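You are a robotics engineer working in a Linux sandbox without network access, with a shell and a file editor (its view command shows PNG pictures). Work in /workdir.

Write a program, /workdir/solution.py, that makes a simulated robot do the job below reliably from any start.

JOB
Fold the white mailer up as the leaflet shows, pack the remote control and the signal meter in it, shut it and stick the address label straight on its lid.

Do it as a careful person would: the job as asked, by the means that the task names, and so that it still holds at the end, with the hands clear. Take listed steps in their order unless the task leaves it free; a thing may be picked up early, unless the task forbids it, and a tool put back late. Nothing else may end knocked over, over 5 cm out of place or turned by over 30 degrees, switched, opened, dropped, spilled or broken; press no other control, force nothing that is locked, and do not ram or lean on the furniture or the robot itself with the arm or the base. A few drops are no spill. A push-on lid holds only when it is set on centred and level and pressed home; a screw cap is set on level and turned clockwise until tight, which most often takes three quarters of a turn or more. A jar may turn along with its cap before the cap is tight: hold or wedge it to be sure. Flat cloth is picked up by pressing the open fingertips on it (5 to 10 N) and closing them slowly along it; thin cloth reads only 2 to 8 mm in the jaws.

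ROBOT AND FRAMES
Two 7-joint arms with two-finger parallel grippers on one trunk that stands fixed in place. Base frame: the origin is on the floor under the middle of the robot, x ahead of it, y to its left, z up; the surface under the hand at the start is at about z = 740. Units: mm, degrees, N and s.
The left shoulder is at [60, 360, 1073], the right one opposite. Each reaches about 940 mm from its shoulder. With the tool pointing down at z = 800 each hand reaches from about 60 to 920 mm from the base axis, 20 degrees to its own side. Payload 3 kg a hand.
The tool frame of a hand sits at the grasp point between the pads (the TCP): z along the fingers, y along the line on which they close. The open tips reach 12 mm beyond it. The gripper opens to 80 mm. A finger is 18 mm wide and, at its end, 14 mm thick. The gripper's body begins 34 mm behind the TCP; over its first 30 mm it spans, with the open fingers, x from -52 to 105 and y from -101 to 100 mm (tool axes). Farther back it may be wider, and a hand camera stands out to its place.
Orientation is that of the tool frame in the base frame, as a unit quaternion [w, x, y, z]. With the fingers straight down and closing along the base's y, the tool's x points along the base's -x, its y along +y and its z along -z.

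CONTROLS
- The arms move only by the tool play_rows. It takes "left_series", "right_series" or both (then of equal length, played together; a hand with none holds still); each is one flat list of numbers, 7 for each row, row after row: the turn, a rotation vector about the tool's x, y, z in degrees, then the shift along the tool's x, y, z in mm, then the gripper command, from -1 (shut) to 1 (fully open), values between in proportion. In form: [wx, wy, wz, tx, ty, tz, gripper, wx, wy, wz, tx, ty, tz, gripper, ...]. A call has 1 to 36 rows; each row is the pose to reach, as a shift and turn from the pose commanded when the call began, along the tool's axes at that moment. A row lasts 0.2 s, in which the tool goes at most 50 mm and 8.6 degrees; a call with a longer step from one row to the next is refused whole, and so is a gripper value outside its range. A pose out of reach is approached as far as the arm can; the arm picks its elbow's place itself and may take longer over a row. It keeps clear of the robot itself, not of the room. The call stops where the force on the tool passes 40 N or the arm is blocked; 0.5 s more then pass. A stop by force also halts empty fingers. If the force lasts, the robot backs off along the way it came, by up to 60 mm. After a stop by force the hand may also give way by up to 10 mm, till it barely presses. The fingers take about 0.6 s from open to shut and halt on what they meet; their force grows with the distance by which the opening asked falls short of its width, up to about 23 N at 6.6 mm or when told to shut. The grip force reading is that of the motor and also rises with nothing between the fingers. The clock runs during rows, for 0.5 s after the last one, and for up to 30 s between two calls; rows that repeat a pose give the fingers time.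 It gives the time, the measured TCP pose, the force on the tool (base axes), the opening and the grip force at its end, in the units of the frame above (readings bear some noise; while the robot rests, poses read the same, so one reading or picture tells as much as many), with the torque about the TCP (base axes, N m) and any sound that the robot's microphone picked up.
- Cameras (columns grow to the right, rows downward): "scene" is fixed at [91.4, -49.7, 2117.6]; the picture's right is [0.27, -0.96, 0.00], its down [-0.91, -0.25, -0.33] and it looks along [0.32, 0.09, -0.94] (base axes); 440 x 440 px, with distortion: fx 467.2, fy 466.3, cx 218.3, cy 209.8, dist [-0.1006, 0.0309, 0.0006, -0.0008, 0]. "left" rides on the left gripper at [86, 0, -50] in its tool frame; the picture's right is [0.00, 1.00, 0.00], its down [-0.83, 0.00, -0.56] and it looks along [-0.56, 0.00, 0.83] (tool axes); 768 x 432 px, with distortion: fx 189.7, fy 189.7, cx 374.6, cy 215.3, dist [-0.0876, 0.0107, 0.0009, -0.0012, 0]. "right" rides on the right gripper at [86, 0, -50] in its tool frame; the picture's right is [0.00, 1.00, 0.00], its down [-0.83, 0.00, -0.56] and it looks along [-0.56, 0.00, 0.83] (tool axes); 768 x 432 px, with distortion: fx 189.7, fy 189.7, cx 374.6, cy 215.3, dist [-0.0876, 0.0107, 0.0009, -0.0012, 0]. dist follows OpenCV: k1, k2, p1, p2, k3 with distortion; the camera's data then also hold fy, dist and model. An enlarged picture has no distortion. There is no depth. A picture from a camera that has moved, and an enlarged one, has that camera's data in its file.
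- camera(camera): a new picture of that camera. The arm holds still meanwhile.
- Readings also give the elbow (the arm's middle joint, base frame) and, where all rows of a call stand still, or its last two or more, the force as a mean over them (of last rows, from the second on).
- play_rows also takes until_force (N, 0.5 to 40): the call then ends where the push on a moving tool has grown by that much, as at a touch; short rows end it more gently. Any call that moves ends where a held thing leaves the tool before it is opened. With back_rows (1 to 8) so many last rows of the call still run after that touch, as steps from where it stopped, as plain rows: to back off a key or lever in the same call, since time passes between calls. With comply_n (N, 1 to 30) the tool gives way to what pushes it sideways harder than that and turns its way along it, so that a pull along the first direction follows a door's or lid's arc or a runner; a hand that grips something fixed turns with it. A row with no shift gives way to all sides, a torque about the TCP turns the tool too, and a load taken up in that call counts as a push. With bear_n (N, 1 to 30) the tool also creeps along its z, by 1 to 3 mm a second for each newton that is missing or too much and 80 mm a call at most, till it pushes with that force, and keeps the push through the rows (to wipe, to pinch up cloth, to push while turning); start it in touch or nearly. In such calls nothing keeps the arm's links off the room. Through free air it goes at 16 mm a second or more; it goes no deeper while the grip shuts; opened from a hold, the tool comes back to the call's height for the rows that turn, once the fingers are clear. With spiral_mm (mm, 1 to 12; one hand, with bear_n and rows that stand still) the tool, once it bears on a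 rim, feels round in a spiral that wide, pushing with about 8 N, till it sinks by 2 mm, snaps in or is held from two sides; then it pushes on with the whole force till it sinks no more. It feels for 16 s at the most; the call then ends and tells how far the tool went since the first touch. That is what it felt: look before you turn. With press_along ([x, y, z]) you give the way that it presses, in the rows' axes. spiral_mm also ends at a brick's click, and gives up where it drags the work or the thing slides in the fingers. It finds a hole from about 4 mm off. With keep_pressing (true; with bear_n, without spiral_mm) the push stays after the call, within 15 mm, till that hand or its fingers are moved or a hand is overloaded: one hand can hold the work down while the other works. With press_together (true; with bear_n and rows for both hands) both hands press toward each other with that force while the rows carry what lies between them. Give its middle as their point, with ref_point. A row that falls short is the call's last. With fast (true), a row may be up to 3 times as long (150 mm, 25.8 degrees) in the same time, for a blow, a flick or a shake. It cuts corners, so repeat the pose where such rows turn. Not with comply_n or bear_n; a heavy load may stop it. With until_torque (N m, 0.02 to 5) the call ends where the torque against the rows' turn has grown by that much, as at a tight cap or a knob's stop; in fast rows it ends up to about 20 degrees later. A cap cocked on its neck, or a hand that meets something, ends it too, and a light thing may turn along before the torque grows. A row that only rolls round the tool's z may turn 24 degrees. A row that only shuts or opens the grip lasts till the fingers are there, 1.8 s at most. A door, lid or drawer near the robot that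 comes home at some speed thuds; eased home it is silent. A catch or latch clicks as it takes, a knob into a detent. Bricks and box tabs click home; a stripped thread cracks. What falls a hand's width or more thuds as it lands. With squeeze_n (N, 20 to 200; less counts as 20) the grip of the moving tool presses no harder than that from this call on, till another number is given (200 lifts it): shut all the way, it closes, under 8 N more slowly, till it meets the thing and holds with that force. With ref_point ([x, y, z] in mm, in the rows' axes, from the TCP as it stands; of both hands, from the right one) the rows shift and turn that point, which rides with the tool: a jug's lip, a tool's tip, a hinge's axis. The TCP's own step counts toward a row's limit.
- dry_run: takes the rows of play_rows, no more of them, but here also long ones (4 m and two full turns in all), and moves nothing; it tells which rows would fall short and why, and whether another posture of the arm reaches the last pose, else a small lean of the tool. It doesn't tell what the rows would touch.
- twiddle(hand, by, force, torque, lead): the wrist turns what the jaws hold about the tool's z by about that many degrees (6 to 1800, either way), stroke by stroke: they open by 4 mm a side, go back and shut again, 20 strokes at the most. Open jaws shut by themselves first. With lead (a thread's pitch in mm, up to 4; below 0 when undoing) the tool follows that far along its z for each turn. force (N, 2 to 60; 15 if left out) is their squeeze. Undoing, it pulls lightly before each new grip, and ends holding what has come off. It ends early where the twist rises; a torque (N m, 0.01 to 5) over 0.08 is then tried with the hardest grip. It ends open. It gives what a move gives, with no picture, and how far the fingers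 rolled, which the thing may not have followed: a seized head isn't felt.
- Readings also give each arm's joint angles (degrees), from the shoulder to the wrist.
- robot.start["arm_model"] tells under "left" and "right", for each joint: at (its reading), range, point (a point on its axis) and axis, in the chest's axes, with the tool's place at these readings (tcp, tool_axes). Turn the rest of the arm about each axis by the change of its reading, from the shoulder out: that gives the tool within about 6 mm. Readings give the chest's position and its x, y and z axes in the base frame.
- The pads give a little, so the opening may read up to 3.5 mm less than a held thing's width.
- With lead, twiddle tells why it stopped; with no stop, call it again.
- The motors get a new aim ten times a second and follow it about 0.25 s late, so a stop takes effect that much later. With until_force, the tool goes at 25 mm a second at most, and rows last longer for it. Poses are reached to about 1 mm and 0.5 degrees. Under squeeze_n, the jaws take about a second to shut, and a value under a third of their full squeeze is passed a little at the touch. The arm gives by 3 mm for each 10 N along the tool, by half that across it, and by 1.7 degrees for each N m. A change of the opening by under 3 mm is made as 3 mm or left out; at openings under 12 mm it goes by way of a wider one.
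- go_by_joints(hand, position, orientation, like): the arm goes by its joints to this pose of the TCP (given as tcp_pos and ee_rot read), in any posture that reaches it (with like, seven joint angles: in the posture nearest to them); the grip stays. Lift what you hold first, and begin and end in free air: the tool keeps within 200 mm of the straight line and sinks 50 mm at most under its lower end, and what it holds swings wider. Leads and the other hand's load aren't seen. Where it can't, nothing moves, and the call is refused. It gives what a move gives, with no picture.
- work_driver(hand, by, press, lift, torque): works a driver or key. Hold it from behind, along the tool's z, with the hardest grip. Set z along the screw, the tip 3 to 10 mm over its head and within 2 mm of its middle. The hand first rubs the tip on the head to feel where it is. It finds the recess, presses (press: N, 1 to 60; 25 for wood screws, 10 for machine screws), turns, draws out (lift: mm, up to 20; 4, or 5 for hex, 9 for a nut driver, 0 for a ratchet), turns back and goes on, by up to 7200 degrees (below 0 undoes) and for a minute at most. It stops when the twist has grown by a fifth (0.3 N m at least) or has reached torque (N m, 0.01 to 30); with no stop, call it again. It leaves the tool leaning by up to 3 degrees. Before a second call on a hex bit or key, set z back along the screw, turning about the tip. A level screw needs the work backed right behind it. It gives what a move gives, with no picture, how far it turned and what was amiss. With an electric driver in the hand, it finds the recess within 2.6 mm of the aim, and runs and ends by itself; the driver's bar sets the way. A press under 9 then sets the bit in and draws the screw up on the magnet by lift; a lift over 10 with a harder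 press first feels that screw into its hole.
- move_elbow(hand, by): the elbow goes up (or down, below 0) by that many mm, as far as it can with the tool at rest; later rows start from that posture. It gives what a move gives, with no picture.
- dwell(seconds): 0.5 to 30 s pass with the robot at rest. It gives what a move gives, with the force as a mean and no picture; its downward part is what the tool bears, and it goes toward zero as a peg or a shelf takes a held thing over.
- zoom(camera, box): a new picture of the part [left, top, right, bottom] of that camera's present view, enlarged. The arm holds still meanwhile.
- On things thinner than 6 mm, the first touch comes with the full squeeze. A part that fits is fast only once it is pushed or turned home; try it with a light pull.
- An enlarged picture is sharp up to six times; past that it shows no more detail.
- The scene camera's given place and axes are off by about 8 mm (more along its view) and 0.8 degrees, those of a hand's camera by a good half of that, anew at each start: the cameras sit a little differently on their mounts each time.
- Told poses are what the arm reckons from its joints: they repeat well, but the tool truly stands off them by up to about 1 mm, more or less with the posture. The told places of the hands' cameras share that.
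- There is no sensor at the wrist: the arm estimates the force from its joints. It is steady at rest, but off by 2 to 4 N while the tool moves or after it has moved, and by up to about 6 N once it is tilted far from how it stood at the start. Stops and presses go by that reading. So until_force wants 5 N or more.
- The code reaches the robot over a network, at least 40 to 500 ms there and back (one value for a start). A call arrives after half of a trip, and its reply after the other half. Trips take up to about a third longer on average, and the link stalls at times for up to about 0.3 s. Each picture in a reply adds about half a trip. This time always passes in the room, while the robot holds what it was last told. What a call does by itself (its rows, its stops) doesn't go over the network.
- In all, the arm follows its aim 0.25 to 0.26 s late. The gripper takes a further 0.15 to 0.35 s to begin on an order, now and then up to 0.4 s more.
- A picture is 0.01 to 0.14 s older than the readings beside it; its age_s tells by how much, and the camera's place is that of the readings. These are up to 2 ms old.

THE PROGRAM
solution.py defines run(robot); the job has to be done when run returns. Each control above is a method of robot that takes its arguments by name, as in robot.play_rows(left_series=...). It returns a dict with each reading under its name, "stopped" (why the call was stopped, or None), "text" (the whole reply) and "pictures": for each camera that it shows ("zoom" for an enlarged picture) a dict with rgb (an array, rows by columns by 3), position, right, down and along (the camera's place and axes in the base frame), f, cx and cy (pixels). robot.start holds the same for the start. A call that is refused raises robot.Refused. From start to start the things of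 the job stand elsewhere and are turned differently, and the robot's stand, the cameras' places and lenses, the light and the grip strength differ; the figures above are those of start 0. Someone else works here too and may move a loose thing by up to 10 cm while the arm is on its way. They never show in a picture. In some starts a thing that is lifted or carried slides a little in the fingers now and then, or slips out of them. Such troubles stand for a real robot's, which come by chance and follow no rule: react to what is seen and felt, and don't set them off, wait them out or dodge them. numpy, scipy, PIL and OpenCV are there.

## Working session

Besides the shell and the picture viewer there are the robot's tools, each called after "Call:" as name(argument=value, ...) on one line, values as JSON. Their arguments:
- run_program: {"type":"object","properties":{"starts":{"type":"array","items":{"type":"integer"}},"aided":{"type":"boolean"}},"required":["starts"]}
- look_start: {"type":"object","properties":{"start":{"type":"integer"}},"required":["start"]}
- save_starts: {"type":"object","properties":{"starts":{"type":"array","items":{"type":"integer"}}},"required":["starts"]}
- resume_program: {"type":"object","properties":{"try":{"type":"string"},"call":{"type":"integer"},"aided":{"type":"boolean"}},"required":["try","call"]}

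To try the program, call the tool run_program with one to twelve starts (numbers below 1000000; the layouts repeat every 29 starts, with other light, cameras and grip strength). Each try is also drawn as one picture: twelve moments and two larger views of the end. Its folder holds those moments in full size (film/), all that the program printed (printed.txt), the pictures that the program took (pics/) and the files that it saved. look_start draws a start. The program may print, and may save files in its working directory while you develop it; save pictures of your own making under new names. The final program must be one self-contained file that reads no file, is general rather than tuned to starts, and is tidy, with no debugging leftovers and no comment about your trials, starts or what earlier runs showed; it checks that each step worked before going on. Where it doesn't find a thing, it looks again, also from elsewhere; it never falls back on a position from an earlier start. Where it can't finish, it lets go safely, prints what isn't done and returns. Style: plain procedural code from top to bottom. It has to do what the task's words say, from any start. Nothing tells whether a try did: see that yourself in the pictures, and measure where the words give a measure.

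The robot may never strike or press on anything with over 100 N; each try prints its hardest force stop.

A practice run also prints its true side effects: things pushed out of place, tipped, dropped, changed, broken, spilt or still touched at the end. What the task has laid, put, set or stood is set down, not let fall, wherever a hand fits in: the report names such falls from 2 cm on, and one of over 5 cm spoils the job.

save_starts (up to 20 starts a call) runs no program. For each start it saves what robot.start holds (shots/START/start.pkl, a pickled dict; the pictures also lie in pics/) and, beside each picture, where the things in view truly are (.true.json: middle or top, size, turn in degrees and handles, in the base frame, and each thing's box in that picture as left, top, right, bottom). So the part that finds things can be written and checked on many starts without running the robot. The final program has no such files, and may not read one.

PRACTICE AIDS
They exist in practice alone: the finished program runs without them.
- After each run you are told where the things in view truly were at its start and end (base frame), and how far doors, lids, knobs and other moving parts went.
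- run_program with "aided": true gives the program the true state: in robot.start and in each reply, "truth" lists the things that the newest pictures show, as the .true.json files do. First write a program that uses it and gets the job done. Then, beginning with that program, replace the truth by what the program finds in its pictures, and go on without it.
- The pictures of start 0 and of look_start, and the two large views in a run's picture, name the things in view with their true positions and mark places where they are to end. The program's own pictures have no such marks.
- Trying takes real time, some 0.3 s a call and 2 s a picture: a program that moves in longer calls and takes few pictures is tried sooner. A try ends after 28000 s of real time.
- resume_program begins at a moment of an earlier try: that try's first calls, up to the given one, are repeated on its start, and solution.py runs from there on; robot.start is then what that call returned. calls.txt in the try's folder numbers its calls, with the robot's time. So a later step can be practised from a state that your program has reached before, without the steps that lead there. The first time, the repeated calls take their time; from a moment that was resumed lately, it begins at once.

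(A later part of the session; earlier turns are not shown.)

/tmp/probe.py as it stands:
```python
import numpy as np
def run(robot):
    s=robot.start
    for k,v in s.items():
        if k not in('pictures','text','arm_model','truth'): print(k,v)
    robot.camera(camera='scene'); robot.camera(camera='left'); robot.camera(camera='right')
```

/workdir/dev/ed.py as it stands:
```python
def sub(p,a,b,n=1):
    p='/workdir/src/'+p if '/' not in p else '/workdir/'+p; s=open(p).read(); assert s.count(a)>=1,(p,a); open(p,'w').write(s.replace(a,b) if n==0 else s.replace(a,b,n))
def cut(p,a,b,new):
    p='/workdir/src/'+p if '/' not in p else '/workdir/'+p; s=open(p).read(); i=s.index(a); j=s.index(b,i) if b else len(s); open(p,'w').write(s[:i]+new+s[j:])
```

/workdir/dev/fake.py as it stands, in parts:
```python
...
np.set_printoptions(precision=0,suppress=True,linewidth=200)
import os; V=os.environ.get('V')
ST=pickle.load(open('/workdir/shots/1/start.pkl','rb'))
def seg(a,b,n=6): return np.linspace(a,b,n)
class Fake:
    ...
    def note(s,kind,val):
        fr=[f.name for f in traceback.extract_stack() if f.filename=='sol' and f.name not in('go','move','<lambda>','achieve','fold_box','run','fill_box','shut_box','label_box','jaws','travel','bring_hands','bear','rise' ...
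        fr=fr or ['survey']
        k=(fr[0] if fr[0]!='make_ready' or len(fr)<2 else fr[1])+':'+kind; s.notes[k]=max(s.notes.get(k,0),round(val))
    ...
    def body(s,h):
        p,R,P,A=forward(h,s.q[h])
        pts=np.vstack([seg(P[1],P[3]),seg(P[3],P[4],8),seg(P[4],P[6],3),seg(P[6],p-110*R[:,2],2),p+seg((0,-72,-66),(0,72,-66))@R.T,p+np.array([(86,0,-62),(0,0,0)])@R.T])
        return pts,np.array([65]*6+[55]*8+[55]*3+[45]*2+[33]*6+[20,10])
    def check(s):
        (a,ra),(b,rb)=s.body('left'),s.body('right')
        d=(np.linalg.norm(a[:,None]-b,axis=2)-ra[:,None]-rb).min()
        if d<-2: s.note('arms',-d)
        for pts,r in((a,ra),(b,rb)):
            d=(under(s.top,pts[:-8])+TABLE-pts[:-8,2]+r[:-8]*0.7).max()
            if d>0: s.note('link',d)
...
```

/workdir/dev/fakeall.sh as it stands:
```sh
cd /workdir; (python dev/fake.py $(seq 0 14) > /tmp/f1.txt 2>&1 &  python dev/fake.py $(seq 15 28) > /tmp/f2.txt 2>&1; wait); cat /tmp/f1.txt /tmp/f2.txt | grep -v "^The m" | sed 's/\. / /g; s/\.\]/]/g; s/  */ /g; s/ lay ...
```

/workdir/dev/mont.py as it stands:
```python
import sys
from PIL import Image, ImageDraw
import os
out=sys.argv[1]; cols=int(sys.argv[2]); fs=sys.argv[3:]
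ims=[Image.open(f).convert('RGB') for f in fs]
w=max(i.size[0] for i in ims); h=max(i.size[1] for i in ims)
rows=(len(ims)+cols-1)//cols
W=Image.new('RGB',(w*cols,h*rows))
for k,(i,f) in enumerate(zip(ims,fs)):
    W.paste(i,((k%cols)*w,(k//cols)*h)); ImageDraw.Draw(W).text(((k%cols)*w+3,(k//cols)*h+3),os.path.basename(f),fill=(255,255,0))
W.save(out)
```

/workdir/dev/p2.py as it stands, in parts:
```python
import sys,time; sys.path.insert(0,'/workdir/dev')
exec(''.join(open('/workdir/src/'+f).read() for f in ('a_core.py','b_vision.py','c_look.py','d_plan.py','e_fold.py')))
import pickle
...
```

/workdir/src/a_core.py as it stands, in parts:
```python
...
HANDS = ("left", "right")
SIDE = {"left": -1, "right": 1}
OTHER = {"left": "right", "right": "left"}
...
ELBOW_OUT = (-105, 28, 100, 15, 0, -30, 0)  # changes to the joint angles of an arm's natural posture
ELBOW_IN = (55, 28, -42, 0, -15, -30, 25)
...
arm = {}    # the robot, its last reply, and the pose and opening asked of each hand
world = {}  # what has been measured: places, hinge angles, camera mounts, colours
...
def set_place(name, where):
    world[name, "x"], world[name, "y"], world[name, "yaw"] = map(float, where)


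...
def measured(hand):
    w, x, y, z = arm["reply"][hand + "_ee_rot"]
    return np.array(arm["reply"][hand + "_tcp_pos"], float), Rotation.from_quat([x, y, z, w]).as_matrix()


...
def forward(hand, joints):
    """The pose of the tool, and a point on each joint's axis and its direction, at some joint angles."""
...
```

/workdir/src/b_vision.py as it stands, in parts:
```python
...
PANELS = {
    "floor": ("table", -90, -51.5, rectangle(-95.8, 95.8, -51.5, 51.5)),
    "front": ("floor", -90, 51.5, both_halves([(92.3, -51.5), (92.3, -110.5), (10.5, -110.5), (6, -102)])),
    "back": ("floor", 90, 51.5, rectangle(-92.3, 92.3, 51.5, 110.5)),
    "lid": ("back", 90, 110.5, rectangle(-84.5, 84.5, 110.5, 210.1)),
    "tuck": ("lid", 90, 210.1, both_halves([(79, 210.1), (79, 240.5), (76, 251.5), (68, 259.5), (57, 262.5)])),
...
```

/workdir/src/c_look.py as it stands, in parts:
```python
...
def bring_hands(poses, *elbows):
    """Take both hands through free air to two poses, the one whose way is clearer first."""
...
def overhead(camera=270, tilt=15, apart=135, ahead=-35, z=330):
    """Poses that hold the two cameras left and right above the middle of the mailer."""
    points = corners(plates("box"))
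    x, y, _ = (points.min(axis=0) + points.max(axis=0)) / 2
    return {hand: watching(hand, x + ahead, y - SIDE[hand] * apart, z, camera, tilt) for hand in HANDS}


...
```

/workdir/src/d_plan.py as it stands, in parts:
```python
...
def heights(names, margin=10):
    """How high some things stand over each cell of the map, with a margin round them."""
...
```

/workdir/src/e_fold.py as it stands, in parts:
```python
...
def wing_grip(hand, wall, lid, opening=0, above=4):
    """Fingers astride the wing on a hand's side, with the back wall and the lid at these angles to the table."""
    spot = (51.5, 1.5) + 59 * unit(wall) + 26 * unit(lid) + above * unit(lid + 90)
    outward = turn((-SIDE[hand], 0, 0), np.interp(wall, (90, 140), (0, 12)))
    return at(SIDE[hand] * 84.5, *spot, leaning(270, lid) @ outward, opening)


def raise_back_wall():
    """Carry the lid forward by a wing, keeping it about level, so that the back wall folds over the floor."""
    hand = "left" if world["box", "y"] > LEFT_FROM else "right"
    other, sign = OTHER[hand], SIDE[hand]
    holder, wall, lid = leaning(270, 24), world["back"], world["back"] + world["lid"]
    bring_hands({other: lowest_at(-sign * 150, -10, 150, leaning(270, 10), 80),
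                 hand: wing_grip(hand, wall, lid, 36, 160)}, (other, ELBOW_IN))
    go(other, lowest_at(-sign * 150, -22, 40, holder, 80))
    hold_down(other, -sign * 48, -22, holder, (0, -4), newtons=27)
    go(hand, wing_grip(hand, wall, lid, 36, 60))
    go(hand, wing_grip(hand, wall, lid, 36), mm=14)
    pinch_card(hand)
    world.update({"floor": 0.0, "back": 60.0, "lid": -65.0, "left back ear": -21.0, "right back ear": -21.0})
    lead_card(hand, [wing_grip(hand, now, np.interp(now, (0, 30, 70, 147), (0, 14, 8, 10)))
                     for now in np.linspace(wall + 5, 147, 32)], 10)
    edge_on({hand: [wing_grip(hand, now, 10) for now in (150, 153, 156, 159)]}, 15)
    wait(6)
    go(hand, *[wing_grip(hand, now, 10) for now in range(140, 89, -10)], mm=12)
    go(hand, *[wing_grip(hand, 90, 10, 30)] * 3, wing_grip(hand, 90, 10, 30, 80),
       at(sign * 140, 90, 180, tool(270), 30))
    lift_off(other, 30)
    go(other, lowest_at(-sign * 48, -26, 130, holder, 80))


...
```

```bash
cd /workdir && python - <<'EOF'
def load(d):
    L=[l.split() for l in open(f'runs/{d}/calls.txt') if l[0].isdigit()]
    t=[float(l[1]) for l in L]; return [(l[0],l[3],round(b-a,1)) for l,a,b in zip(L,[0]+t,t)]
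A,B=load('134_start185'),load('136_start185')
f=lambda X,a,b:' '.join(f'{n[0]}{d}' for _,n,d in X[a:b])
for (a,b),(c,d) in (((84,126),(84,125)),((126,161),(125,158)),((189,217),(201,230)),((300,365),(298,354))):
    print('A',a,f(A,a,b)); print('B',c,f(B,c,d)); print()
EOF
```

```text
A 84 z0.1 z0.2 g4.9 g3.6 p2.5 p1.5 p1.2 p1.3 p1.9 p1.2 p1.7 p1.5 p2.0 p0.9 p1.2 p0.9 p0.8 p0.9 p0.8 p0.9 p0.8 p3.3 p2.2 p1.3 p1.2 p1.3 p1.2 p1.8 p1.3 p6.2 p0.9 p0.8 p0.9 p0.8 d6.7 p2.6 p1.3 p1.6 p1.3 g3.5 g2.5 p1.2
B 84 z0.2 z0.2 g4.7 g3.7 p2.0 p1.5 p1.3 p1.2 p1.9 p1.2 p1.7 p1.5 p2.0 p0.8 p1.3 p0.8 p0.9 p0.8 p0.8 p0.9 p3.2 p2.3 p1.2 p1.3 p1.2 p1.3 p1.8 p1.2 p6.3 p0.8 p0.9 p0.8 p0.9 d6.6 p2.9 p1.2 p1.6 p1.3 g3.4 g2.5 p1.2

A 126 z0.1 z0.3 g4.6 g3.2 p2.3 p1.4 p1.3 p1.2 p1.9 p1.2 p1.7 p1.6 p2.0 p0.9 p1.4 p0.9 p0.8 p0.9 p0.8 p0.9 p3.2 p2.0 p6.3 p0.9 p0.8 p0.9 p0.8 d6.7 p3.1 p1.3 p1.6 p1.3 g2.9 g3.1 p1.3
B 125 z0.2 z0.2 g4.6 g3.1 p2.1 p1.6 p1.2 p1.2 p1.9 p1.3 p1.6 p1.5 p2.1 p0.8 p1.5 p0.8 p0.9 p0.8 p3.3 p2.0 p6.2 p0.9 p0.8 p0.9 p0.8 d6.7 p3.2 p1.2 p1.6 p1.3 g2.9 g3.1 p1.2

A 189 z0.1 z0.3 g4.0 g1.5 p1.9 p1.2 p1.3 p1.2 p1.3 p1.8 p1.3 p1.2 p1.5 p2.0 p7.1 p1.1 p1.0 p1.0 p1.1 d6.7 p1.9 p1.9 p2.7 p2.2 p0.9 g1.9 g2.6 p1.8
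B 201 z0.1 z0.2 g3.5 g1.5 p1.8 p1.3 p1.2 p1.3 p1.2 p1.9 p1.3 p1.2 p1.7 p2.0 p7.1 p1.0 p1.1 p1.0 p1.1 d6.6 p2.1 p3.6 p1.2 p1.4 p1.1 p1.0 g3.1 g1.6 p2.8

A 300 z0.2 z0.2 g2.9 g3.1 p2.1 p1.1 p1.3 p2.3 p1.6 p1.6 p2.1 p0.8 p1.3 p0.8 p0.9 p0.8 p3.3 p2.2 p4.7 p6.3 p5.7 p2.6 p2.6 p3.4 p2.6 p2.5 p2.6 p2.0 p2.7 p1.2 p1.9 p2.6 p2.3 p1.4 p1.9 p1.9 p1.8 p1.5 p2.4 p1.2 p1.9 p2.6 p2.3 p1.4 p1.9 p1.8 p1.8 p1.5 p2.6 p1.2 p1.7 p2.6 p2.1 p1.4 p2.1 p2.0 p1.9 p1.6 p2.0 p2.5 p1.1 p1.2 g4.0 g1.8 p1.8
B 298 z0.2 z0.2 g3.7 g3.2 p1.8 p1.1 p1.2 p2.3 p1.6 p1.5 p2.0 p0.9 p1.3 p0.8 p0.9 p0.8 p0.9 p3.3 p2.2 p4.7 p6.3 p5.7 p2.8 p2.1 p3.4 p2.5 p2.1 p2.9 p2.0 p3.2 p1.2 p1.8 p2.7 p2.3 p1.4 p1.9 p1.8 p1.9 p1.5 p2.3 p1.7 p1.9 p2.6 p2.3 p1.5 p2.0 p2.0 p1.9 p1.4 p1.9 p2.4 p1.0 p1.2 g4.0 g1.8 p1.8
```

```bash
cd /workdir && sed -n 205,218p runs/134_start185/calls.txt; sed -i "s/('pictures','text','arm_model','truth')/('pictures','arm_model','truth','text','chest position','chest axes')/" /tmp/probe.py; cp /tmp/probe.py solution.py
```

```text
205 367.1 s play_rows
206 368.1 s play_rows
207 369.1 s play_rows
208 370.2 s play_rows
209 376.9 s dwell
210 378.8 s play_rows
211 380.7 s play_rows
212 383.4 s play_rows
213 385.6 s play_rows
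214 386.5 s play_rows
215 388.4 s go_by_joints
216 391.0 s go_by_joints
217 392.8 s play_rows
218 393.0 s zoom
```

Call:
resume_program(try="134_start185", call=211)

```text
start 185: the program ran to its end; ended at 381 s after 3 calls; force stops 1, the hardest at 40 N; side effects: mailer is still touched; picture: runs/137_start185/film.png
truly, at the start (base frame, mm): white mailer middle [553.0, 176.0, 741.0], turned -114.0 degrees; remote control middle [772.0, 422.0, 748.0], turned 70.0 degrees; white mailer inside top [557.0, 174.0, 743.0], turned -114.0 degrees; signal meter middle [564.0, 462.0, 748.0], turned -13.0 degrees; address label middle [700.0, -87.0, 815.0], turned -122.0 degrees; white mailer left front ear middle [527.0, 313.0, 741.0], turned to -0.0 degrees (shut 90.0, open 0.0); white mailer right inner wall middle [476.0, 2.0, 741.0], turned to -0.0 degrees (shut 90.0, open 0.0); white mailer right wall top middle [489.0, 31.0, 741.0], turned to -0.0 degrees (shut 90.0, open 0.0); white mailer right outer wall middle [502.0, 61.0, 741.0], turned to -0.0 degrees (shut 90.0, open 0.0); white mailer left inner wall middle [630.0, 350.0, 741.0], turned to -0.0 degrees (shut 90.0, open 0.0); white mailer left wall top middle [617.0, 321.0, 741.0], turned to -0.0 degrees (shut 90.0, open 0.0); white mailer left outer wall middle [604.0, 291.0, 741.0], turned to -0.0 degrees (shut 90.0, open 0.0); white mailer right back ear middle [579.0, 38.0, 741.0], turned to 0.0 degrees (shut 90.0, open 0.0); white mailer right front ear middle [434.0, 103.0, 741.0], turned to -0.0 degrees (shut 90.0, open 0.0); white mailer front wall middle [479.0, 209.0, 741.0], turned to 0.0 degrees (shut 90.0, open 0.0); white mailer right lid wing middle [657.0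, 14.0, 741.0], turned to 0.0 degrees (shut 90.0, open 0.0)
truly, at the end (base frame, mm): white mailer middle [459.0, 186.0, 741.0], turned -98.0 degrees; remote control middle [772.0, 422.0, 748.0], turned 70.0 degrees; white mailer inside top [463.0, 185.0, 743.0], turned -98.0 degrees; signal meter middle [564.0, 462.0, 748.0], turned -13.0 degrees; address label middle [700.0, -87.0, 815.0], turned -122.0 degrees; white mailer left lid wing middle [581.0, 255.0, 818.0], turned to 86.3 degrees (shut 90.0, open 0.0); white mailer left back ear middle [536.0, 290.0, 768.0], turned to -17.4 degrees (shut 90.0, open 0.0); white mailer front wall middle [403.0, 193.0, 770.0], turned to 81.4 degrees (shut 90.0, open 0.0); white mailer right outer wall middle [442.0, 61.0, 742.0], turned to 0.0 degrees (shut 90.0, open 0.0); white mailer right front ear middle [383.0, 81.0, 769.0], turned to -12.6 degrees (shut 90.0, open 0.0); white mailer back wall middle [514.0, 178.0, 771.0], turned to 81.4 degrees (shut 90.0, open 0.0); white mailer lid middle [568.0, 170.0, 797.0], turned to -84.9 degrees (shut 90.0, open 0.0); white mailer right back ear middle [505.0, 64.0, 768.0], turned to -17.4 degrees (shut 90.0, open 0.0); white mailer left outer wall middle [476.0, 310.0, 742.0], turned to 0.0 degrees (shut 90.0, open 0.0); white mailer right wall top middle [437.0, 29.0, 742.0], turned to 0.0 degrees (shut 90.0, open 0.0); white mailer left wall top middle [480.0, 342.0, 742.0], turned to 0.1 degrees (shut 90.0, open 0.0)
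truly, parts that move: white mailer left front ear turns from 90 (shut) to 0 (open) degrees: -0 at the start, -28.8 to 0.1 on the way, -12.6 at the end; white mailer right inner wall turns from 90 (shut) to 0 (open) degrees: -0 at the start, -0 to -0 on the way, -0 at the end; white mailer right wall top turns from 90 (shut) to 0 (open) degrees: -0 at the start, -0 to -0 on the way, 0 at the end; white mailer right outer wall turns from 90 (shut) to 0 (open) degrees: -0 at the start, -0 to 0.1 on the way, 0 at the end; white mailer left inner wall turns from 90 (shut) to 0 (open) degrees: -0 at the start, -0 to -0 on the way, 0 at the end; white mailer left wall top turns from 90 (shut) to 0 (open) degrees: -0 at the start, -0 to 0.1 on the way, 0.1 at the end; white mailer left outer wall turns from 90 (shut) to 0 (open) degrees: -0 at the start, -0 to 0.3 on the way, 0 at the end; white mailer right back ear turns from 90 (shut) to 0 (open) degrees: 0 at the start, -35.4 to 0.3 on the way, -17.4 at the end
stopped None
clock 380.7
left_tcp_pos [540.5, 261.1, 819.6]
left_ee_rot [0.088, 0.072, 0.993, -0.038]
left_wrist_force [1.0, -0.6, -0.1]
left_mean force [1.24, -0.52, 0.01]
left_wrist_torque [0.43, 0.12, 0.11]
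left_width 26.8
left_finger_force 0.1
left_joint angles [9.6, 17.6, 3.4, 144.9, 14.6, 7.1, -9.9]
left_elbow [231.0, 326.0, 1349.0]
right_tcp_pos [439.1, 141.0, 757.4]
right_ee_rot [0.207, 0.064, 0.976, -0.014]
right_wrist_force [0.7, 0.0, 2.9]
right_mean force [0.8, -0.64, 3.04]
right_wrist_torque [0.26, 0.22, 0.21]
right_width 80.0
right_finger_force 0.1
right_joint angles [87.0, 47.5, -31.1, 113.9, -1.7, 16.1, 75.3]
right_elbow [117.9, -81.9, 1234.1]
left joints allow a turn about the tool's z of [0.0, -160.0]
the left forearm leant on something, up to 10 N 
stops so far 1, the hardest at 40 N
```

```bash
cd /workdir && cp /tmp/final_134.py solution.py; ls runs/137_start185/pics runs/137_start185/film; python dev/mont.py /tmp/m.png 2 $(ls runs/137_start185/pics/*.png | tail -3) $(ls runs/137_start185/film/*.png | tail -3)
```

```text
runs/137_start185/film:
00_0s.png
01_32s.png
02_50s.png
03_77s.png
04_101s.png
05_119s.png
06_147s.png
07_174s.png
08_222s.png
09_277s.png
10_329s.png
11_381s.png

runs/137_start185/pics:
251_scene.json
251_scene.png
252_left.json
252_left.png
253_right.json
253_right.png
```

View /workdir/runs/137_start185/film.png

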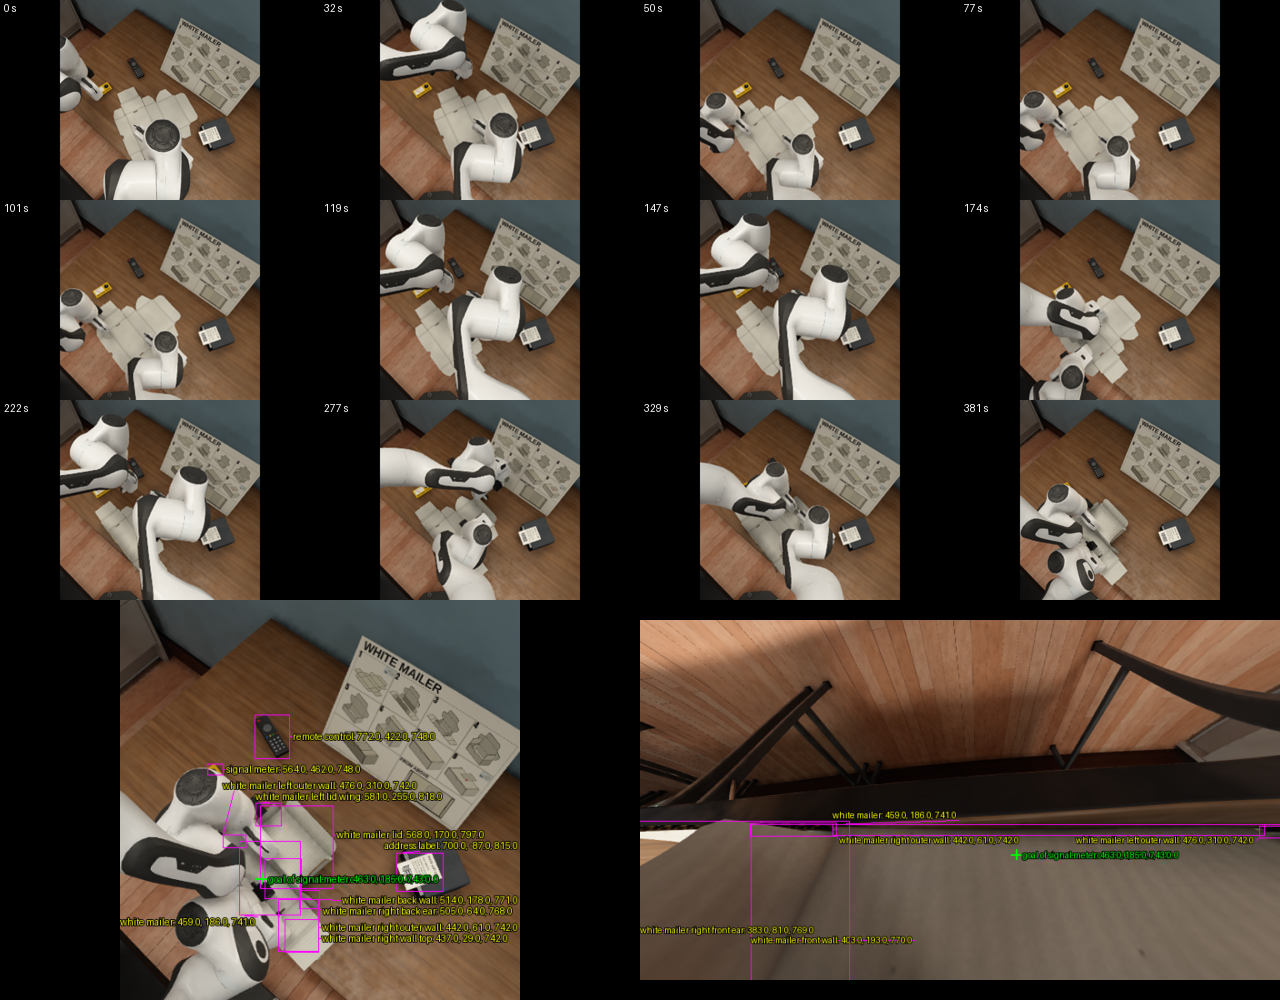

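```bash
cd /workdir && cat > /tmp/body.py <<'EOF'
import sys,pickle,glob
exec(compile(''.join(open(f).read() for f in sorted(glob.glob('/workdir/src/[a-h]_*.py'))),'sol','exec'))
np.set_printoptions(precision=1,suppress=True,linewidth=200)
ST=pickle.load(open('/workdir/shots/1/start.pkl','rb'))
class R: start=ST
arm['robot']=R
for h in HANDS:
    p,Rm,P,A=forward(h,np.array(ST[h+'_joint angles'],float)); print(h,ST[h+'_joint angles'],p); print(np.hstack([P,A])); print(ST['arm_model'][h]['range'])
EOF
python /tmp/body.py
```

```text
left [8.1, 6.1, 4.1, 111.3, -0.5, 62.7, 12.4] [ 629.2  238.8 1068. ]
[[  59.8  360.  1073.     0.     0.    -1. ]
 [  59.8  360.  1073.     0.1    1.     0. ]
 [  93.   355.3 1387.2   -0.1    0.    -1. ]
 [ 173.2  338.  1378.4    0.2    1.    -0. ]
 [ 543.5  257.5 1275.2   -0.9    0.2    0.5]
 [ 543.5  257.5 1275.2    0.2    1.     0. ]
 [ 629.2  238.7 1168.     0.    -0.     1. ]]
[[-164.0, 164.0], [-99.0, 99.0], [-164.0, 164.0], [6.0, 174.0], [-164.0, 164.0], [-33.0, 179.0], [-209.0, 119.0]]
right [4.1, 4.0, -0.3, 121.5, 0.0, 54.5, 3.7] [ 611.7 -323.2 1019.7]
[[  60.  -360.  1073.     0.     0.     1. ]
 [  60.  -360.  1073.    -0.1    1.     0. ]
 [  82.  -358.4 1388.2    0.1    0.     1. ]
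 [ 164.1 -352.9 1382.5   -0.1    1.    -0. ]
 [ 523.9 -328.9 1226.7    0.8    0.1   -0.6]
 [ 523.9 -328.9 1226.7   -0.1    1.    -0. ]
 [ 611.7 -323.2 1119.7    0.    -0.    -1. ]]
[[-164.0, 164.0], [-99.0, 99.0], [-164.0, 164.0], [6.0, 174.0], [-164.0, 164.0], [-33.0, 179.0], [-209.0, 119.0]]
```

```bash
cd /workdir && python - <<'EOF'
s=open('dev/fake.py').read()
a=s.index("        pts=np.vstack([seg(P[1],P[3])"); b=s.index("    def check(s):")
s=s[:a]+'''        W,b,f,z=P[5],SIDE[h]*A[5],SIDE[h]*A[4],R[:,2]
        pts=np.vstack([seg(P[1],P[3]),seg(P[3],W-220*f,4),W-180*f+52*b,seg(W-140*f+80*b,W-50*f+95*b,3),W+30*b,W+82*b,W,seg(P[6]-122*z,P[6]-30*z,3),p+seg((0,-72,-66),(0,72,-66))@R.T,p+np.array([(86,0,-62),(0,0,0)])@R.T])
        return pts,np.array([65]*6+[58]*4+[40]+[30]*3+[58,52,50]+[45]*3+[33]*6+[20,10])
    def gap(s):
        (a,ra),(b,rb)=s.body('left'),s.body('right')
        d=np.linalg.norm(a[:,None]-b,axis=2)-ra[:,None]-rb
        return d.min(),np.unravel_index(d.argmin(),d.shape)
'''+s[b:]
s=s.replace("if d<-2: s.note('arms',-d)","if d<GAP: s.note('arms',GAP-d)").replace("import os; V=os.environ.get('V')","import os; V=os.environ.get('V'); GAP=float(os.environ.get('GAP',10))")
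open('dev/fake.py','w').write(s)
EOF
cat > /tmp/b2.py <<'EOF'
import sys; sys.argv=sys.argv[:1]
exec(open('/workdir/dev/fake.py').read())
fake=Fake(); arm['robot']=fake
fake.q={'left':np.array([9.6, 17.6, 3.4, 144.9, 14.6, 7.1, -9.9]),'right':np.array([87.0, 47.5, -31.1, 113.9, -1.7, 16.1, 75.3])}
print(fake.gap())
def trial(where,step):
    global fake
    fake=Fake(); world.clear(); arm['reply']=ST; fake.pose={h:measured(h) for h in HANDS}; fake.held=3; fake.free=True
    arm.update(robot=fake, reply=ST, clicks=0, holding=None, busy="right"); arm.update({hand: (*measured(hand), 80) for hand in HANDS})
    world.update({(hand, k): 0.0 for hand in HANDS for k in range(6)}, **dict.fromkeys(PANELS, 0.0)); world.update(L[11]); world.update(packed=[],fast=('floor',))
    fake.top=heights(())
    set_place('box',where); world.update(front=85,tuck=66); bring_hands(overhead())
    gaps=[]; fake.check=lambda: gaps.append(fake.gap())
    step()
    return gaps
if __name__=='__main__':
  for where in ((459,186,-98),(470,184,-90),(470,80,-100),(470,136,-90),(462,168,-90),(446,50,-90),(446,40,-90),(446,16,-90),(446,-20,-90),(446,-60,-90),(446,-60,-80)):
    g=trial(where,raise_back_wall); k=int(np.argmin([x[0] for x in g])); print(where,round(g[k][0]),g[k][1],k,len(g),[round(x[0]) for x in g[::3]])
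EOF
python /tmp/b2.py
```

```text
(np.float64(2.4843233565544267), (np.int64(15), np.int64(17)))
(459, 186, -98) -7 (np.int64(15), np.int64(17)) 43 56 [166, 83, 136, 128, 132, 131, 74, 55, 48, 11, 14, 2, 0, 3, -5, 2, -4, 139, 97]
(470, 184, -90) -7 (np.int64(15), np.int64(17)) 43 56 [164, 89, 137, 126, 130, 129, 73, 53, 46, 13, 15, 6, 1, 1, -5, 0, -2, 139, 97]
(470, 80, -100) -3 (np.int64(15), np.int64(17)) 43 56 [166, 91, 137, 125, 129, 129, 73, 52, 46, 14, 16, 7, 4, 4, -2, 3, 1, 139, 97]
(470, 136, -90) 1 (np.int64(15), np.int64(17)) 43 56 [164, 95, 138, 125, 129, 128, 72, 53, 46, 18, 19, 12, 7, 7, 2, 5, 5, 140, 98]
(462, 168, -90) -5 (np.int64(15), np.int64(17)) 43 56 [164, 91, 137, 125, 129, 129, 73, 53, 46, 14, 16, 8, 3, 2, -4, 1, 0, 139, 97]
(446, 50, -90) 2 (np.int64(20), np.int64(25)) 43 56 [164, 108, 145, 127, 131, 130, 74, 56, 51, 34, 32, 29, 28, 17, 5, 27, 23, 146, 105]
(446, 40, -90) 2 (np.int64(20), np.int64(25)) 43 56 [164, 112, 148, 131, 135, 134, 74, 60, 57, 41, 38, 31, 29, 17, 5, 28, 29, 132, 114]
(446, 16, -90) 2 (np.int64(20), np.int64(25)) 43 56 [164, 112, 148, 130, 134, 133, 74, 60, 57, 41, 38, 31, 29, 17, 5, 28, 29, 142, 111]
(446, -20, -90) 2 (np.int64(20), np.int64(25)) 43 56 [164, 112, 148, 128, 132, 131, 74, 58, 53, 39, 37, 31, 29, 17, 5, 28, 29, 148, 108]
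(446, -60, -90) 2 (np.int64(20), np.int64(25)) 43 56 [164, 106, 144, 127, 131, 130, 74, 55, 50, 32, 31, 27, 25, 17, 5, 24, 21, 145, 104]
(446, -60, -80) 1 (np.int64(17), np.int64(15)) 43 56 [165, 94, 138, 125, 129, 129, 73, 53, 46, 17, 18, 11, 8, 7, 2, 6, 5, 140, 98]
```

```bash
cd /workdir && cat > /tmp/b3.py <<'EOF'
__name__='x'
exec(open('/tmp/b2.py').read())
_b=bring_hands
extra=None
def bring_hands(poses,*elbows):
    if elbows and extra is not None: elbows=elbows+((OTHER[elbows[0][0]],extra),)
    _b(poses,*elbows)
def gap2(s):
    (a,ra),(b,rb)=s.body('left'),s.body('right')
    d=np.linalg.norm(a[:,None]-b,axis=2)-ra[:,None]-rb; d[20:,20:]=999
    return d.min(),tuple(map(int,np.unravel_index(d.argmin(),d.shape))),s.q['left'].copy()
Fake.gap=gap2
for where in ((459,186,-98),(470,80,-100),(446,50,-90)):
  for name,extra in (('none',None),('out.2',0.2*np.array(ELBOW_OUT)),('out.4',0.4*np.array(ELBOW_OUT)),('out.7',0.7*np.array(ELBOW_OUT)),('out1',np.array(ELBOW_OUT)),('in.3',0.3*np.array(ELBOW_IN)),('in.6',0.6*np.array(ELBOW_IN)),('in1',np.array(ELBOW_IN))):
    g=trial(where,raise_back_wall); k=int(np.argmin([x[0] for x in g])); print(where,name,round(g[k][0]),g[k][1],g[k][2].round(),k,[round(x[0]) for x in g[::4]],fake.notes)
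EOF
python /tmp/b3.py
```

```text
(np.float64(2.4843233565544267), (np.int64(15), np.int64(17)))
(459, 186, -98) none -7 (15, 17) [-23.  23.  33. 152.  22.  -1. -24.] 43 [170, 99, 114, 132, 131, 60, 48, 13, 9, 0, -1, -2, -4, 128] {}
(459, 186, -98) out.2 5 (15, 17) [-14.  18.  21. 148. -12.   6.  10.] 46 [170, 103, 112, 130, 129, 58, 47, 21, 15, 7, 8, 7, 5, 128] {}
(459, 186, -98) out.4 25 (15, 17) [-17.  20.  23. 142. -37.  12.  32.] 47 [170, 109, 111, 129, 128, 63, 54, 40, 30, 27, 34, 34, 25, 128] {}
(459, 186, -98) out.7 33 (20, 19) [-36.  28.  33. 149. -44.   1.  28.] 43 [170, 114, 112, 130, 129, 67, 60, 52, 39, 40, 35, 35, 37, 129] {}
(459, 186, -98) out1 33 (20, 19) [-37.  28.  34. 149. -48.   1.  31.] 43 [170, 116, 112, 130, 129, 69, 62, 55, 42, 43, 35, 35, 40, 129] {}
(459, 186, -98) in.3 0 (15, 17) [ 26.  18. -12. 144.  15.   9.  -7.] 47 [170, 97, 117, 134, 134, 68, 56, 22, 14, 9, 15, 15, 0, 128] {}
(459, 186, -98) in.6 5 (15, 17) [ 32.  19. -16. 143.  23.   9. -13.] 47 [170, 97, 119, 136, 135, 73, 63, 31, 20, 17, 18, 18, 5, 129] {}
(459, 186, -98) in1 6 (15, 17) [ 33.  19. -17. 143.  24.   9. -14.] 47 [170, 96, 119, 137, 136, 75, 64, 33, 21, 17, 19, 18, 6, 129] {}
(470, 80, -100) none -3 (15, 17) [ -1.  26.  24. 145.  15.  -0.  -6.] 43 [177, 105, 111, 129, 129, 57, 46, 15, 12, 4, 1, 0, 1, 128] {}
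(470, 80, -100) out.2 22 (15, 17) [ 11.  23.   9. 135. -22.  14.  30.] 47 [177, 113, 112, 130, 129, 61, 52, 34, 28, 26, 31, 31, 22, 130] {}
(470, 80, -100) out.4 33 (20, 19) [-14.  29.  27. 143. -36.   1.  34.] 43 [177, 123, 114, 132, 131, 70, 62, 55, 46, 50, 35, 35, 44, 133] {}
(470, 80, -100) out.7 33 (20, 19) [-18.  31.  30. 142. -46.   3.  42.] 43 [177, 129, 116, 134, 133, 74, 68, 64, 54, 52, 35, 35, 53, 136] {}
(470, 80, -100) out1 33 (20, 19) [-18.  31.  30. 141. -47.   3.  42.] 43 [177, 129, 116, 134, 133, 74, 68, 64, 54, 52, 35, 35, 54, 136] {}
(470, 80, -100) in.3 -6 (15, 17) [  7.  25.  20. 143.  38.   2. -25.] 43 [177, 101, 113, 131, 130, 60, 48, 13, 9, 0, -1, -1, -4, 128] {}
(470, 80, -100) in.6 -4 (15, 17) [ 46.  24. -20. 135.  20.  14.  -1.] 47 [177, 99, 114, 132, 131, 64, 52, 16, 10, 2, 7, 7, -4, 128] {}
(470, 80, -100) in1 -4 (15, 17) [ 46.  24. -20. 135.  20.  14.  -1.] 47 [177, 99, 114, 132, 131, 63, 52, 16, 10, 2, 7, 7, -4, 128] {}
(446, 50, -90) none 23 (15, 17) [ 40.  20. -12. 140.  -3.  11.  31.] 47 [180, 120, 113, 131, 130, 61, 51, 33, 30, 28, 30, 29, 23, 135] {}
(446, 50, -90) out.2 33 (20, 19) [  8.  24.  14. 150. -19.  -7.  38.] 43 [180, 130, 117, 134, 133, 73, 67, 64, 55, 52, 35, 35, 53, 138] {}
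(446, 50, -90) out.4 33 (20, 19) [  5.  25.  12. 147. -44.  -6.  59.] 43 [180, 141, 122, 137, 136, 88, 84, 89, 75, 52, 35, 35, 69, 140] {}
(446, 50, -90) out.7 33 (20, 19) [  1.  26.  14. 144. -59.  -4.  72.] 43 [180, 148, 126, 137, 136, 95, 93, 99, 82, 52, 35, 35, 69, 143] {}
(446, 50, -90) out1 33 (20, 19) [ -0.  26.  15. 144. -62.  -3.  74.] 43 [180, 150, 127, 137, 136, 97, 94, 99, 82, 52, 35, 35, 69, 143] {}
(446, 50, -90) in.3 0 (15, 17) [ 10.  24.  23. 149.  32.  -6.  -4.] 43 [180, 114, 112, 130, 129, 57, 46, 18, 17, 10, 3, 3, 7, 134] {}
(446, 50, -90) in.6 -8 (15, 17) [ 13.  24.  22. 146.  49.  -5. -18.] 43 [180, 111, 111, 129, 129, 58, 46, 13, 12, 3, -3, -3, 1, 133] {}
(446, 50, -90) in1 -8 (15, 17) [ 13.  24.  22. 146.  51.  -5. -20.] 43 [180, 110, 111, 129, 129, 58, 46, 13, 11, 3, -3, -3, 1, 133] {}
```

```bash
cd /workdir && python - <<'EOF'
exec(open('dev/ed.py').read())
sub('e_fold.py','''hand: wing_grip(hand, wall, lid, 36, 160)}, (other, ELBOW_IN))''','''hand: wing_grip(hand, wall, lid, 36, 160)}, (other, ELBOW_IN), (hand, np.multiply(ELBOW_OUT, 0.5)))''')
EOF
python mk.py final; cat >> solution.py <<'EOF'


def run(robot):
    arm.update(robot=robot, reply=robot.start, clicks=0, holding=None, busy="right")
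    arm.update({hand: (*measured(hand), 80) for hand in HANDS})
    world.update({(hand, k): 0.0 for hand in HANDS for k in range(6)}, **dict.fromkeys(PANELS, 0.0))
    world.update(packed=[], fast=("floor",), front=81, tuck=66)
    set_place("box", (459, 186, -98.3))
    play = robot.play_rows
    class W:
        Refused = robot.Refused; start = robot.start
        def __getattr__(s, n):
            def f(**kw):
                r = getattr(robot, n)(**kw)
                print(n[0], r["clock"], r["left_joint angles"], r["right_joint angles"], np.round(r["left_wrist_force"]), np.round(r["right_wrist_force"]), r["stopped"], [l for l in r["text"].split("\n") if "leant" in l or "reach" in l])
                return r
            return f
    arm["robot"] = W()
    raise_back_wall()
    bring_hands(overhead())
EOF
sed -n 188,194p runs/134_start185/calls.txt
```

```text
188 337.0 s go_by_joints
189 338.3 s play_rows
190 338.4 s zoom
191 338.7 s zoom
192 342.7 s go_by_joints
193 344.2 s go_by_joints
194 346.1 s play_rows
```

Call:
resume_program(try="134_start185", call=189)

```text
start 185: the program crashed; ended at 348 s after 6 calls; force stops 1, the hardest at 40 N; side effects: none; picture: runs/138_start185/film.png
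truly, at the start (base frame, mm): white mailer middle [553.0, 176.0, 741.0], turned -114.0 degrees; remote control middle [772.0, 422.0, 748.0], turned 70.0 degrees; white mailer inside top [557.0, 174.0, 743.0], turned -114.0 degrees; signal meter middle [564.0, 462.0, 748.0], turned -13.0 degrees; address label middle [700.0, -87.0, 815.0], turned -122.0 degrees; white mailer left front ear middle [527.0, 313.0, 741.0], turned to -0.0 degrees (shut 90.0, open 0.0); white mailer right inner wall middle [476.0, 2.0, 741.0], turned to -0.0 degrees (shut 90.0, open 0.0); white mailer right wall top middle [489.0, 31.0, 741.0], turned to -0.0 degrees (shut 90.0, open 0.0); white mailer right outer wall middle [502.0, 61.0, 741.0], turned to -0.0 degrees (shut 90.0, open 0.0); white mailer left inner wall middle [630.0, 350.0, 741.0], turned to -0.0 degrees (shut 90.0, open 0.0); white mailer left wall top middle [617.0, 321.0, 741.0], turned to -0.0 degrees (shut 90.0, open 0.0); white mailer left outer wall middle [604.0, 291.0, 741.0], turned to -0.0 degrees (shut 90.0, open 0.0); white mailer right back ear middle [579.0, 38.0, 741.0], turned to 0.0 degrees (shut 90.0, open 0.0); white mailer right front ear middle [434.0, 103.0, 741.0], turned to -0.0 degrees (shut 90.0, open 0.0); white mailer front wall middle [479.0, 209.0, 741.0], turned to 0.0 degrees (shut 90.0, open 0.0); white mailer right lid wing middle [657.0, 14.0, 741.0], turned to 0.0 degrees (shut 90.0, open 0.0)
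truly, at the end (base frame, mm): white mailer middle [467.0, 184.0, 742.0], turned -99.0 degrees; remote control middle [772.0, 422.0, 748.0], turned 70.0 degrees; white mailer inside top [471.0, 183.0, 743.0], turned -99.0 degrees; signal meter middle [564.0, 462.0, 748.0], turned -13.0 degrees; address label middle [700.0, -87.0, 815.0], turned -122.0 degrees; white mailer front wall middle [415.0, 192.0, 771.0], turned to 88.1 degrees (shut 90.0, open 0.0); white mailer right front ear middle [393.0, 79.0, 769.0], turned to -12.6 degrees (shut 90.0, open 0.0); white mailer right outer wall middle [448.0, 60.0, 742.0], turned to 0.1 degrees (shut 90.0, open 0.0); white mailer right wall top middle [443.0, 27.0, 742.0], turned to 0.0 degrees (shut 90.0, open 0.0); white mailer back wall middle [547.0, 172.0, 742.0], turned to -0.0 degrees (shut 90.0, open 0.0); white mailer right back ear middle [528.0, 58.0, 742.0], turned to 0.3 degrees (shut 90.0, open 0.0); white mailer right inner wall middle [438.0, -4.0, 742.0], turned to -0.0 degrees (shut 90.0, open 0.0); white mailer left lid wing middle [638.0, 244.0, 763.0], turned to 89.8 degrees (shut 90.0, open 0.0); white mailer left front ear middle [427.0, 306.0, 769.0], turned to -12.6 degrees (shut 90.0, open 0.0); white mailer left outer wall middle [485.0, 308.0, 742.0], turned to 0.3 degrees (shut 90.0, open 0.0); white mailer left back ear middle [562.0, 286.0, 742.0], turned to 0.3 degrees (shut 90.0, open 0.0)
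truly, parts that move: white mailer left front ear turns from 90 (shut) to 0 (open) degrees: -0 at the start, -28.8 to 0.1 on the way, -12.6 at the end; white mailer right inner wall turns from 90 (shut) to 0 (open) degrees: -0 at the start, -0 to -0 on the way, -0 at the end; white mailer right wall top turns from 90 (shut) to 0 (open) degrees: -0 at the start, -0 to -0 on the way, 0 at the end; white mailer right outer wall turns from 90 (shut) to 0 (open) degrees: -0 at the start, -0 to 0.1 on the way, 0.1 at the end; white mailer left inner wall turns from 90 (shut) to 0 (open) degrees: -0 at the start, -0 to -0 on the way, 0 at the end; white mailer left wall top turns from 90 (shut) to 0 (open) degrees: -0 at the start, -0 to 0.1 on the way, 0.1 at the end; white mailer left outer wall turns from 90 (shut) to 0 (open) degrees: -0 at the start, -0 to 0.3 on the way, 0.3 at the end; white mailer right back ear turns from 90 (shut) to 0 (open) degrees: 0 at the start, 0 to 0.3 on the way, 0.3 at the end
g 340.6 [2.3, 8.1, 1.6, 116.8, 0.9, 69.8, 3.6] [80.6, 14.5, -32.1, 132.3, -1.9, 29.8, 59.6] [ 2. -1.  0.] [-0. -1. -1.] None []
g 342.3 [-20.1, 16.8, 31.8, 124.9, -13.4, 41.6, 12.3] [80.6, 14.3, -32.1, 132.3, -2.0, 30.0, 59.5] [2. 0. 0.] [ 1. -1. -0.] None []
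p 344.3 [-20.1, 16.7, 31.8, 125.0, -13.3, 41.6, 12.2] [80.6, 14.4, -32.1, 132.3, -2.0, 30.0, 59.5] [ 2.  0. -0.] [ 1. -2. -0.] None []
p 345.6 [-20.2, 16.7, 31.8, 125.0, -13.3, 41.6, 12.2] [91.7, 34.0, -38.9, 135.5, -10.8, 7.4, 78.5] [2. 0. 0.] [ 0. -0. -0.] None []
p 346.8 [-20.1, 16.7, 31.8, 125.0, -13.3, 41.5, 12.2] [87.6, 41.6, -31.8, 116.3, -6.6, 19.3, 78.6] [2. 1. 0.] [-0. -1. -1.] None []
p 348.1 [-20.1, 16.7, 31.8, 125.0, -13.3, 41.6, 12.2] [86.8, 44.1, -30.8, 115.5, -6.1, 17.4, 79.0] [2. 1. 0.] [ 1. -2.  0.] stopped in row 3 (right hand): the force on the tool passed its limit at 40 N (the readings are from after the stop); the commanded pose is now the measured one []
Traceback (most recent call last):
  File "solution.py", line 1980, in run
    raise_back_wall()
    ~~~~~~~~~~~~~~~^^
  File "solution.py", line 1308, in raise_back_wall
    hold_down(other, -sign * 48, -22, holder, (0, -4), newtons=27)
    ~~~~~~~~~^^^^^^^^^^^^^^^^^^^^^^^^^^^^^^^^^^^^^^^^^^^^^^^^^^^^^
  File "solution.py", line 1211, in hold_down
    go(hand, lowest_at(u, v, z, axes, opening), mm=mm)
    ~~^^^^^^^^^^^^^^^^^^^^^^^^^^^^^^^^^^^^^^^^^^^^^^^^
  File "solution.py", line 170, in go
    return move({hand: way}, **options)
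  File "solution.py", line 162, in move
    raise Trouble("a move was stopped: " + stop)
<run_path>.Trouble: a move was stopped: stopped in row 3 (right hand): the force on the tool passed its limit at 40 N (the readings are from after the stop); the commanded pose is now the measured one
```

```bash
cd /workdir && sed -i 's/(459, 186, -98.3)/(467, 184, -98.7)/' solution.py
```

```text
(no output)
```

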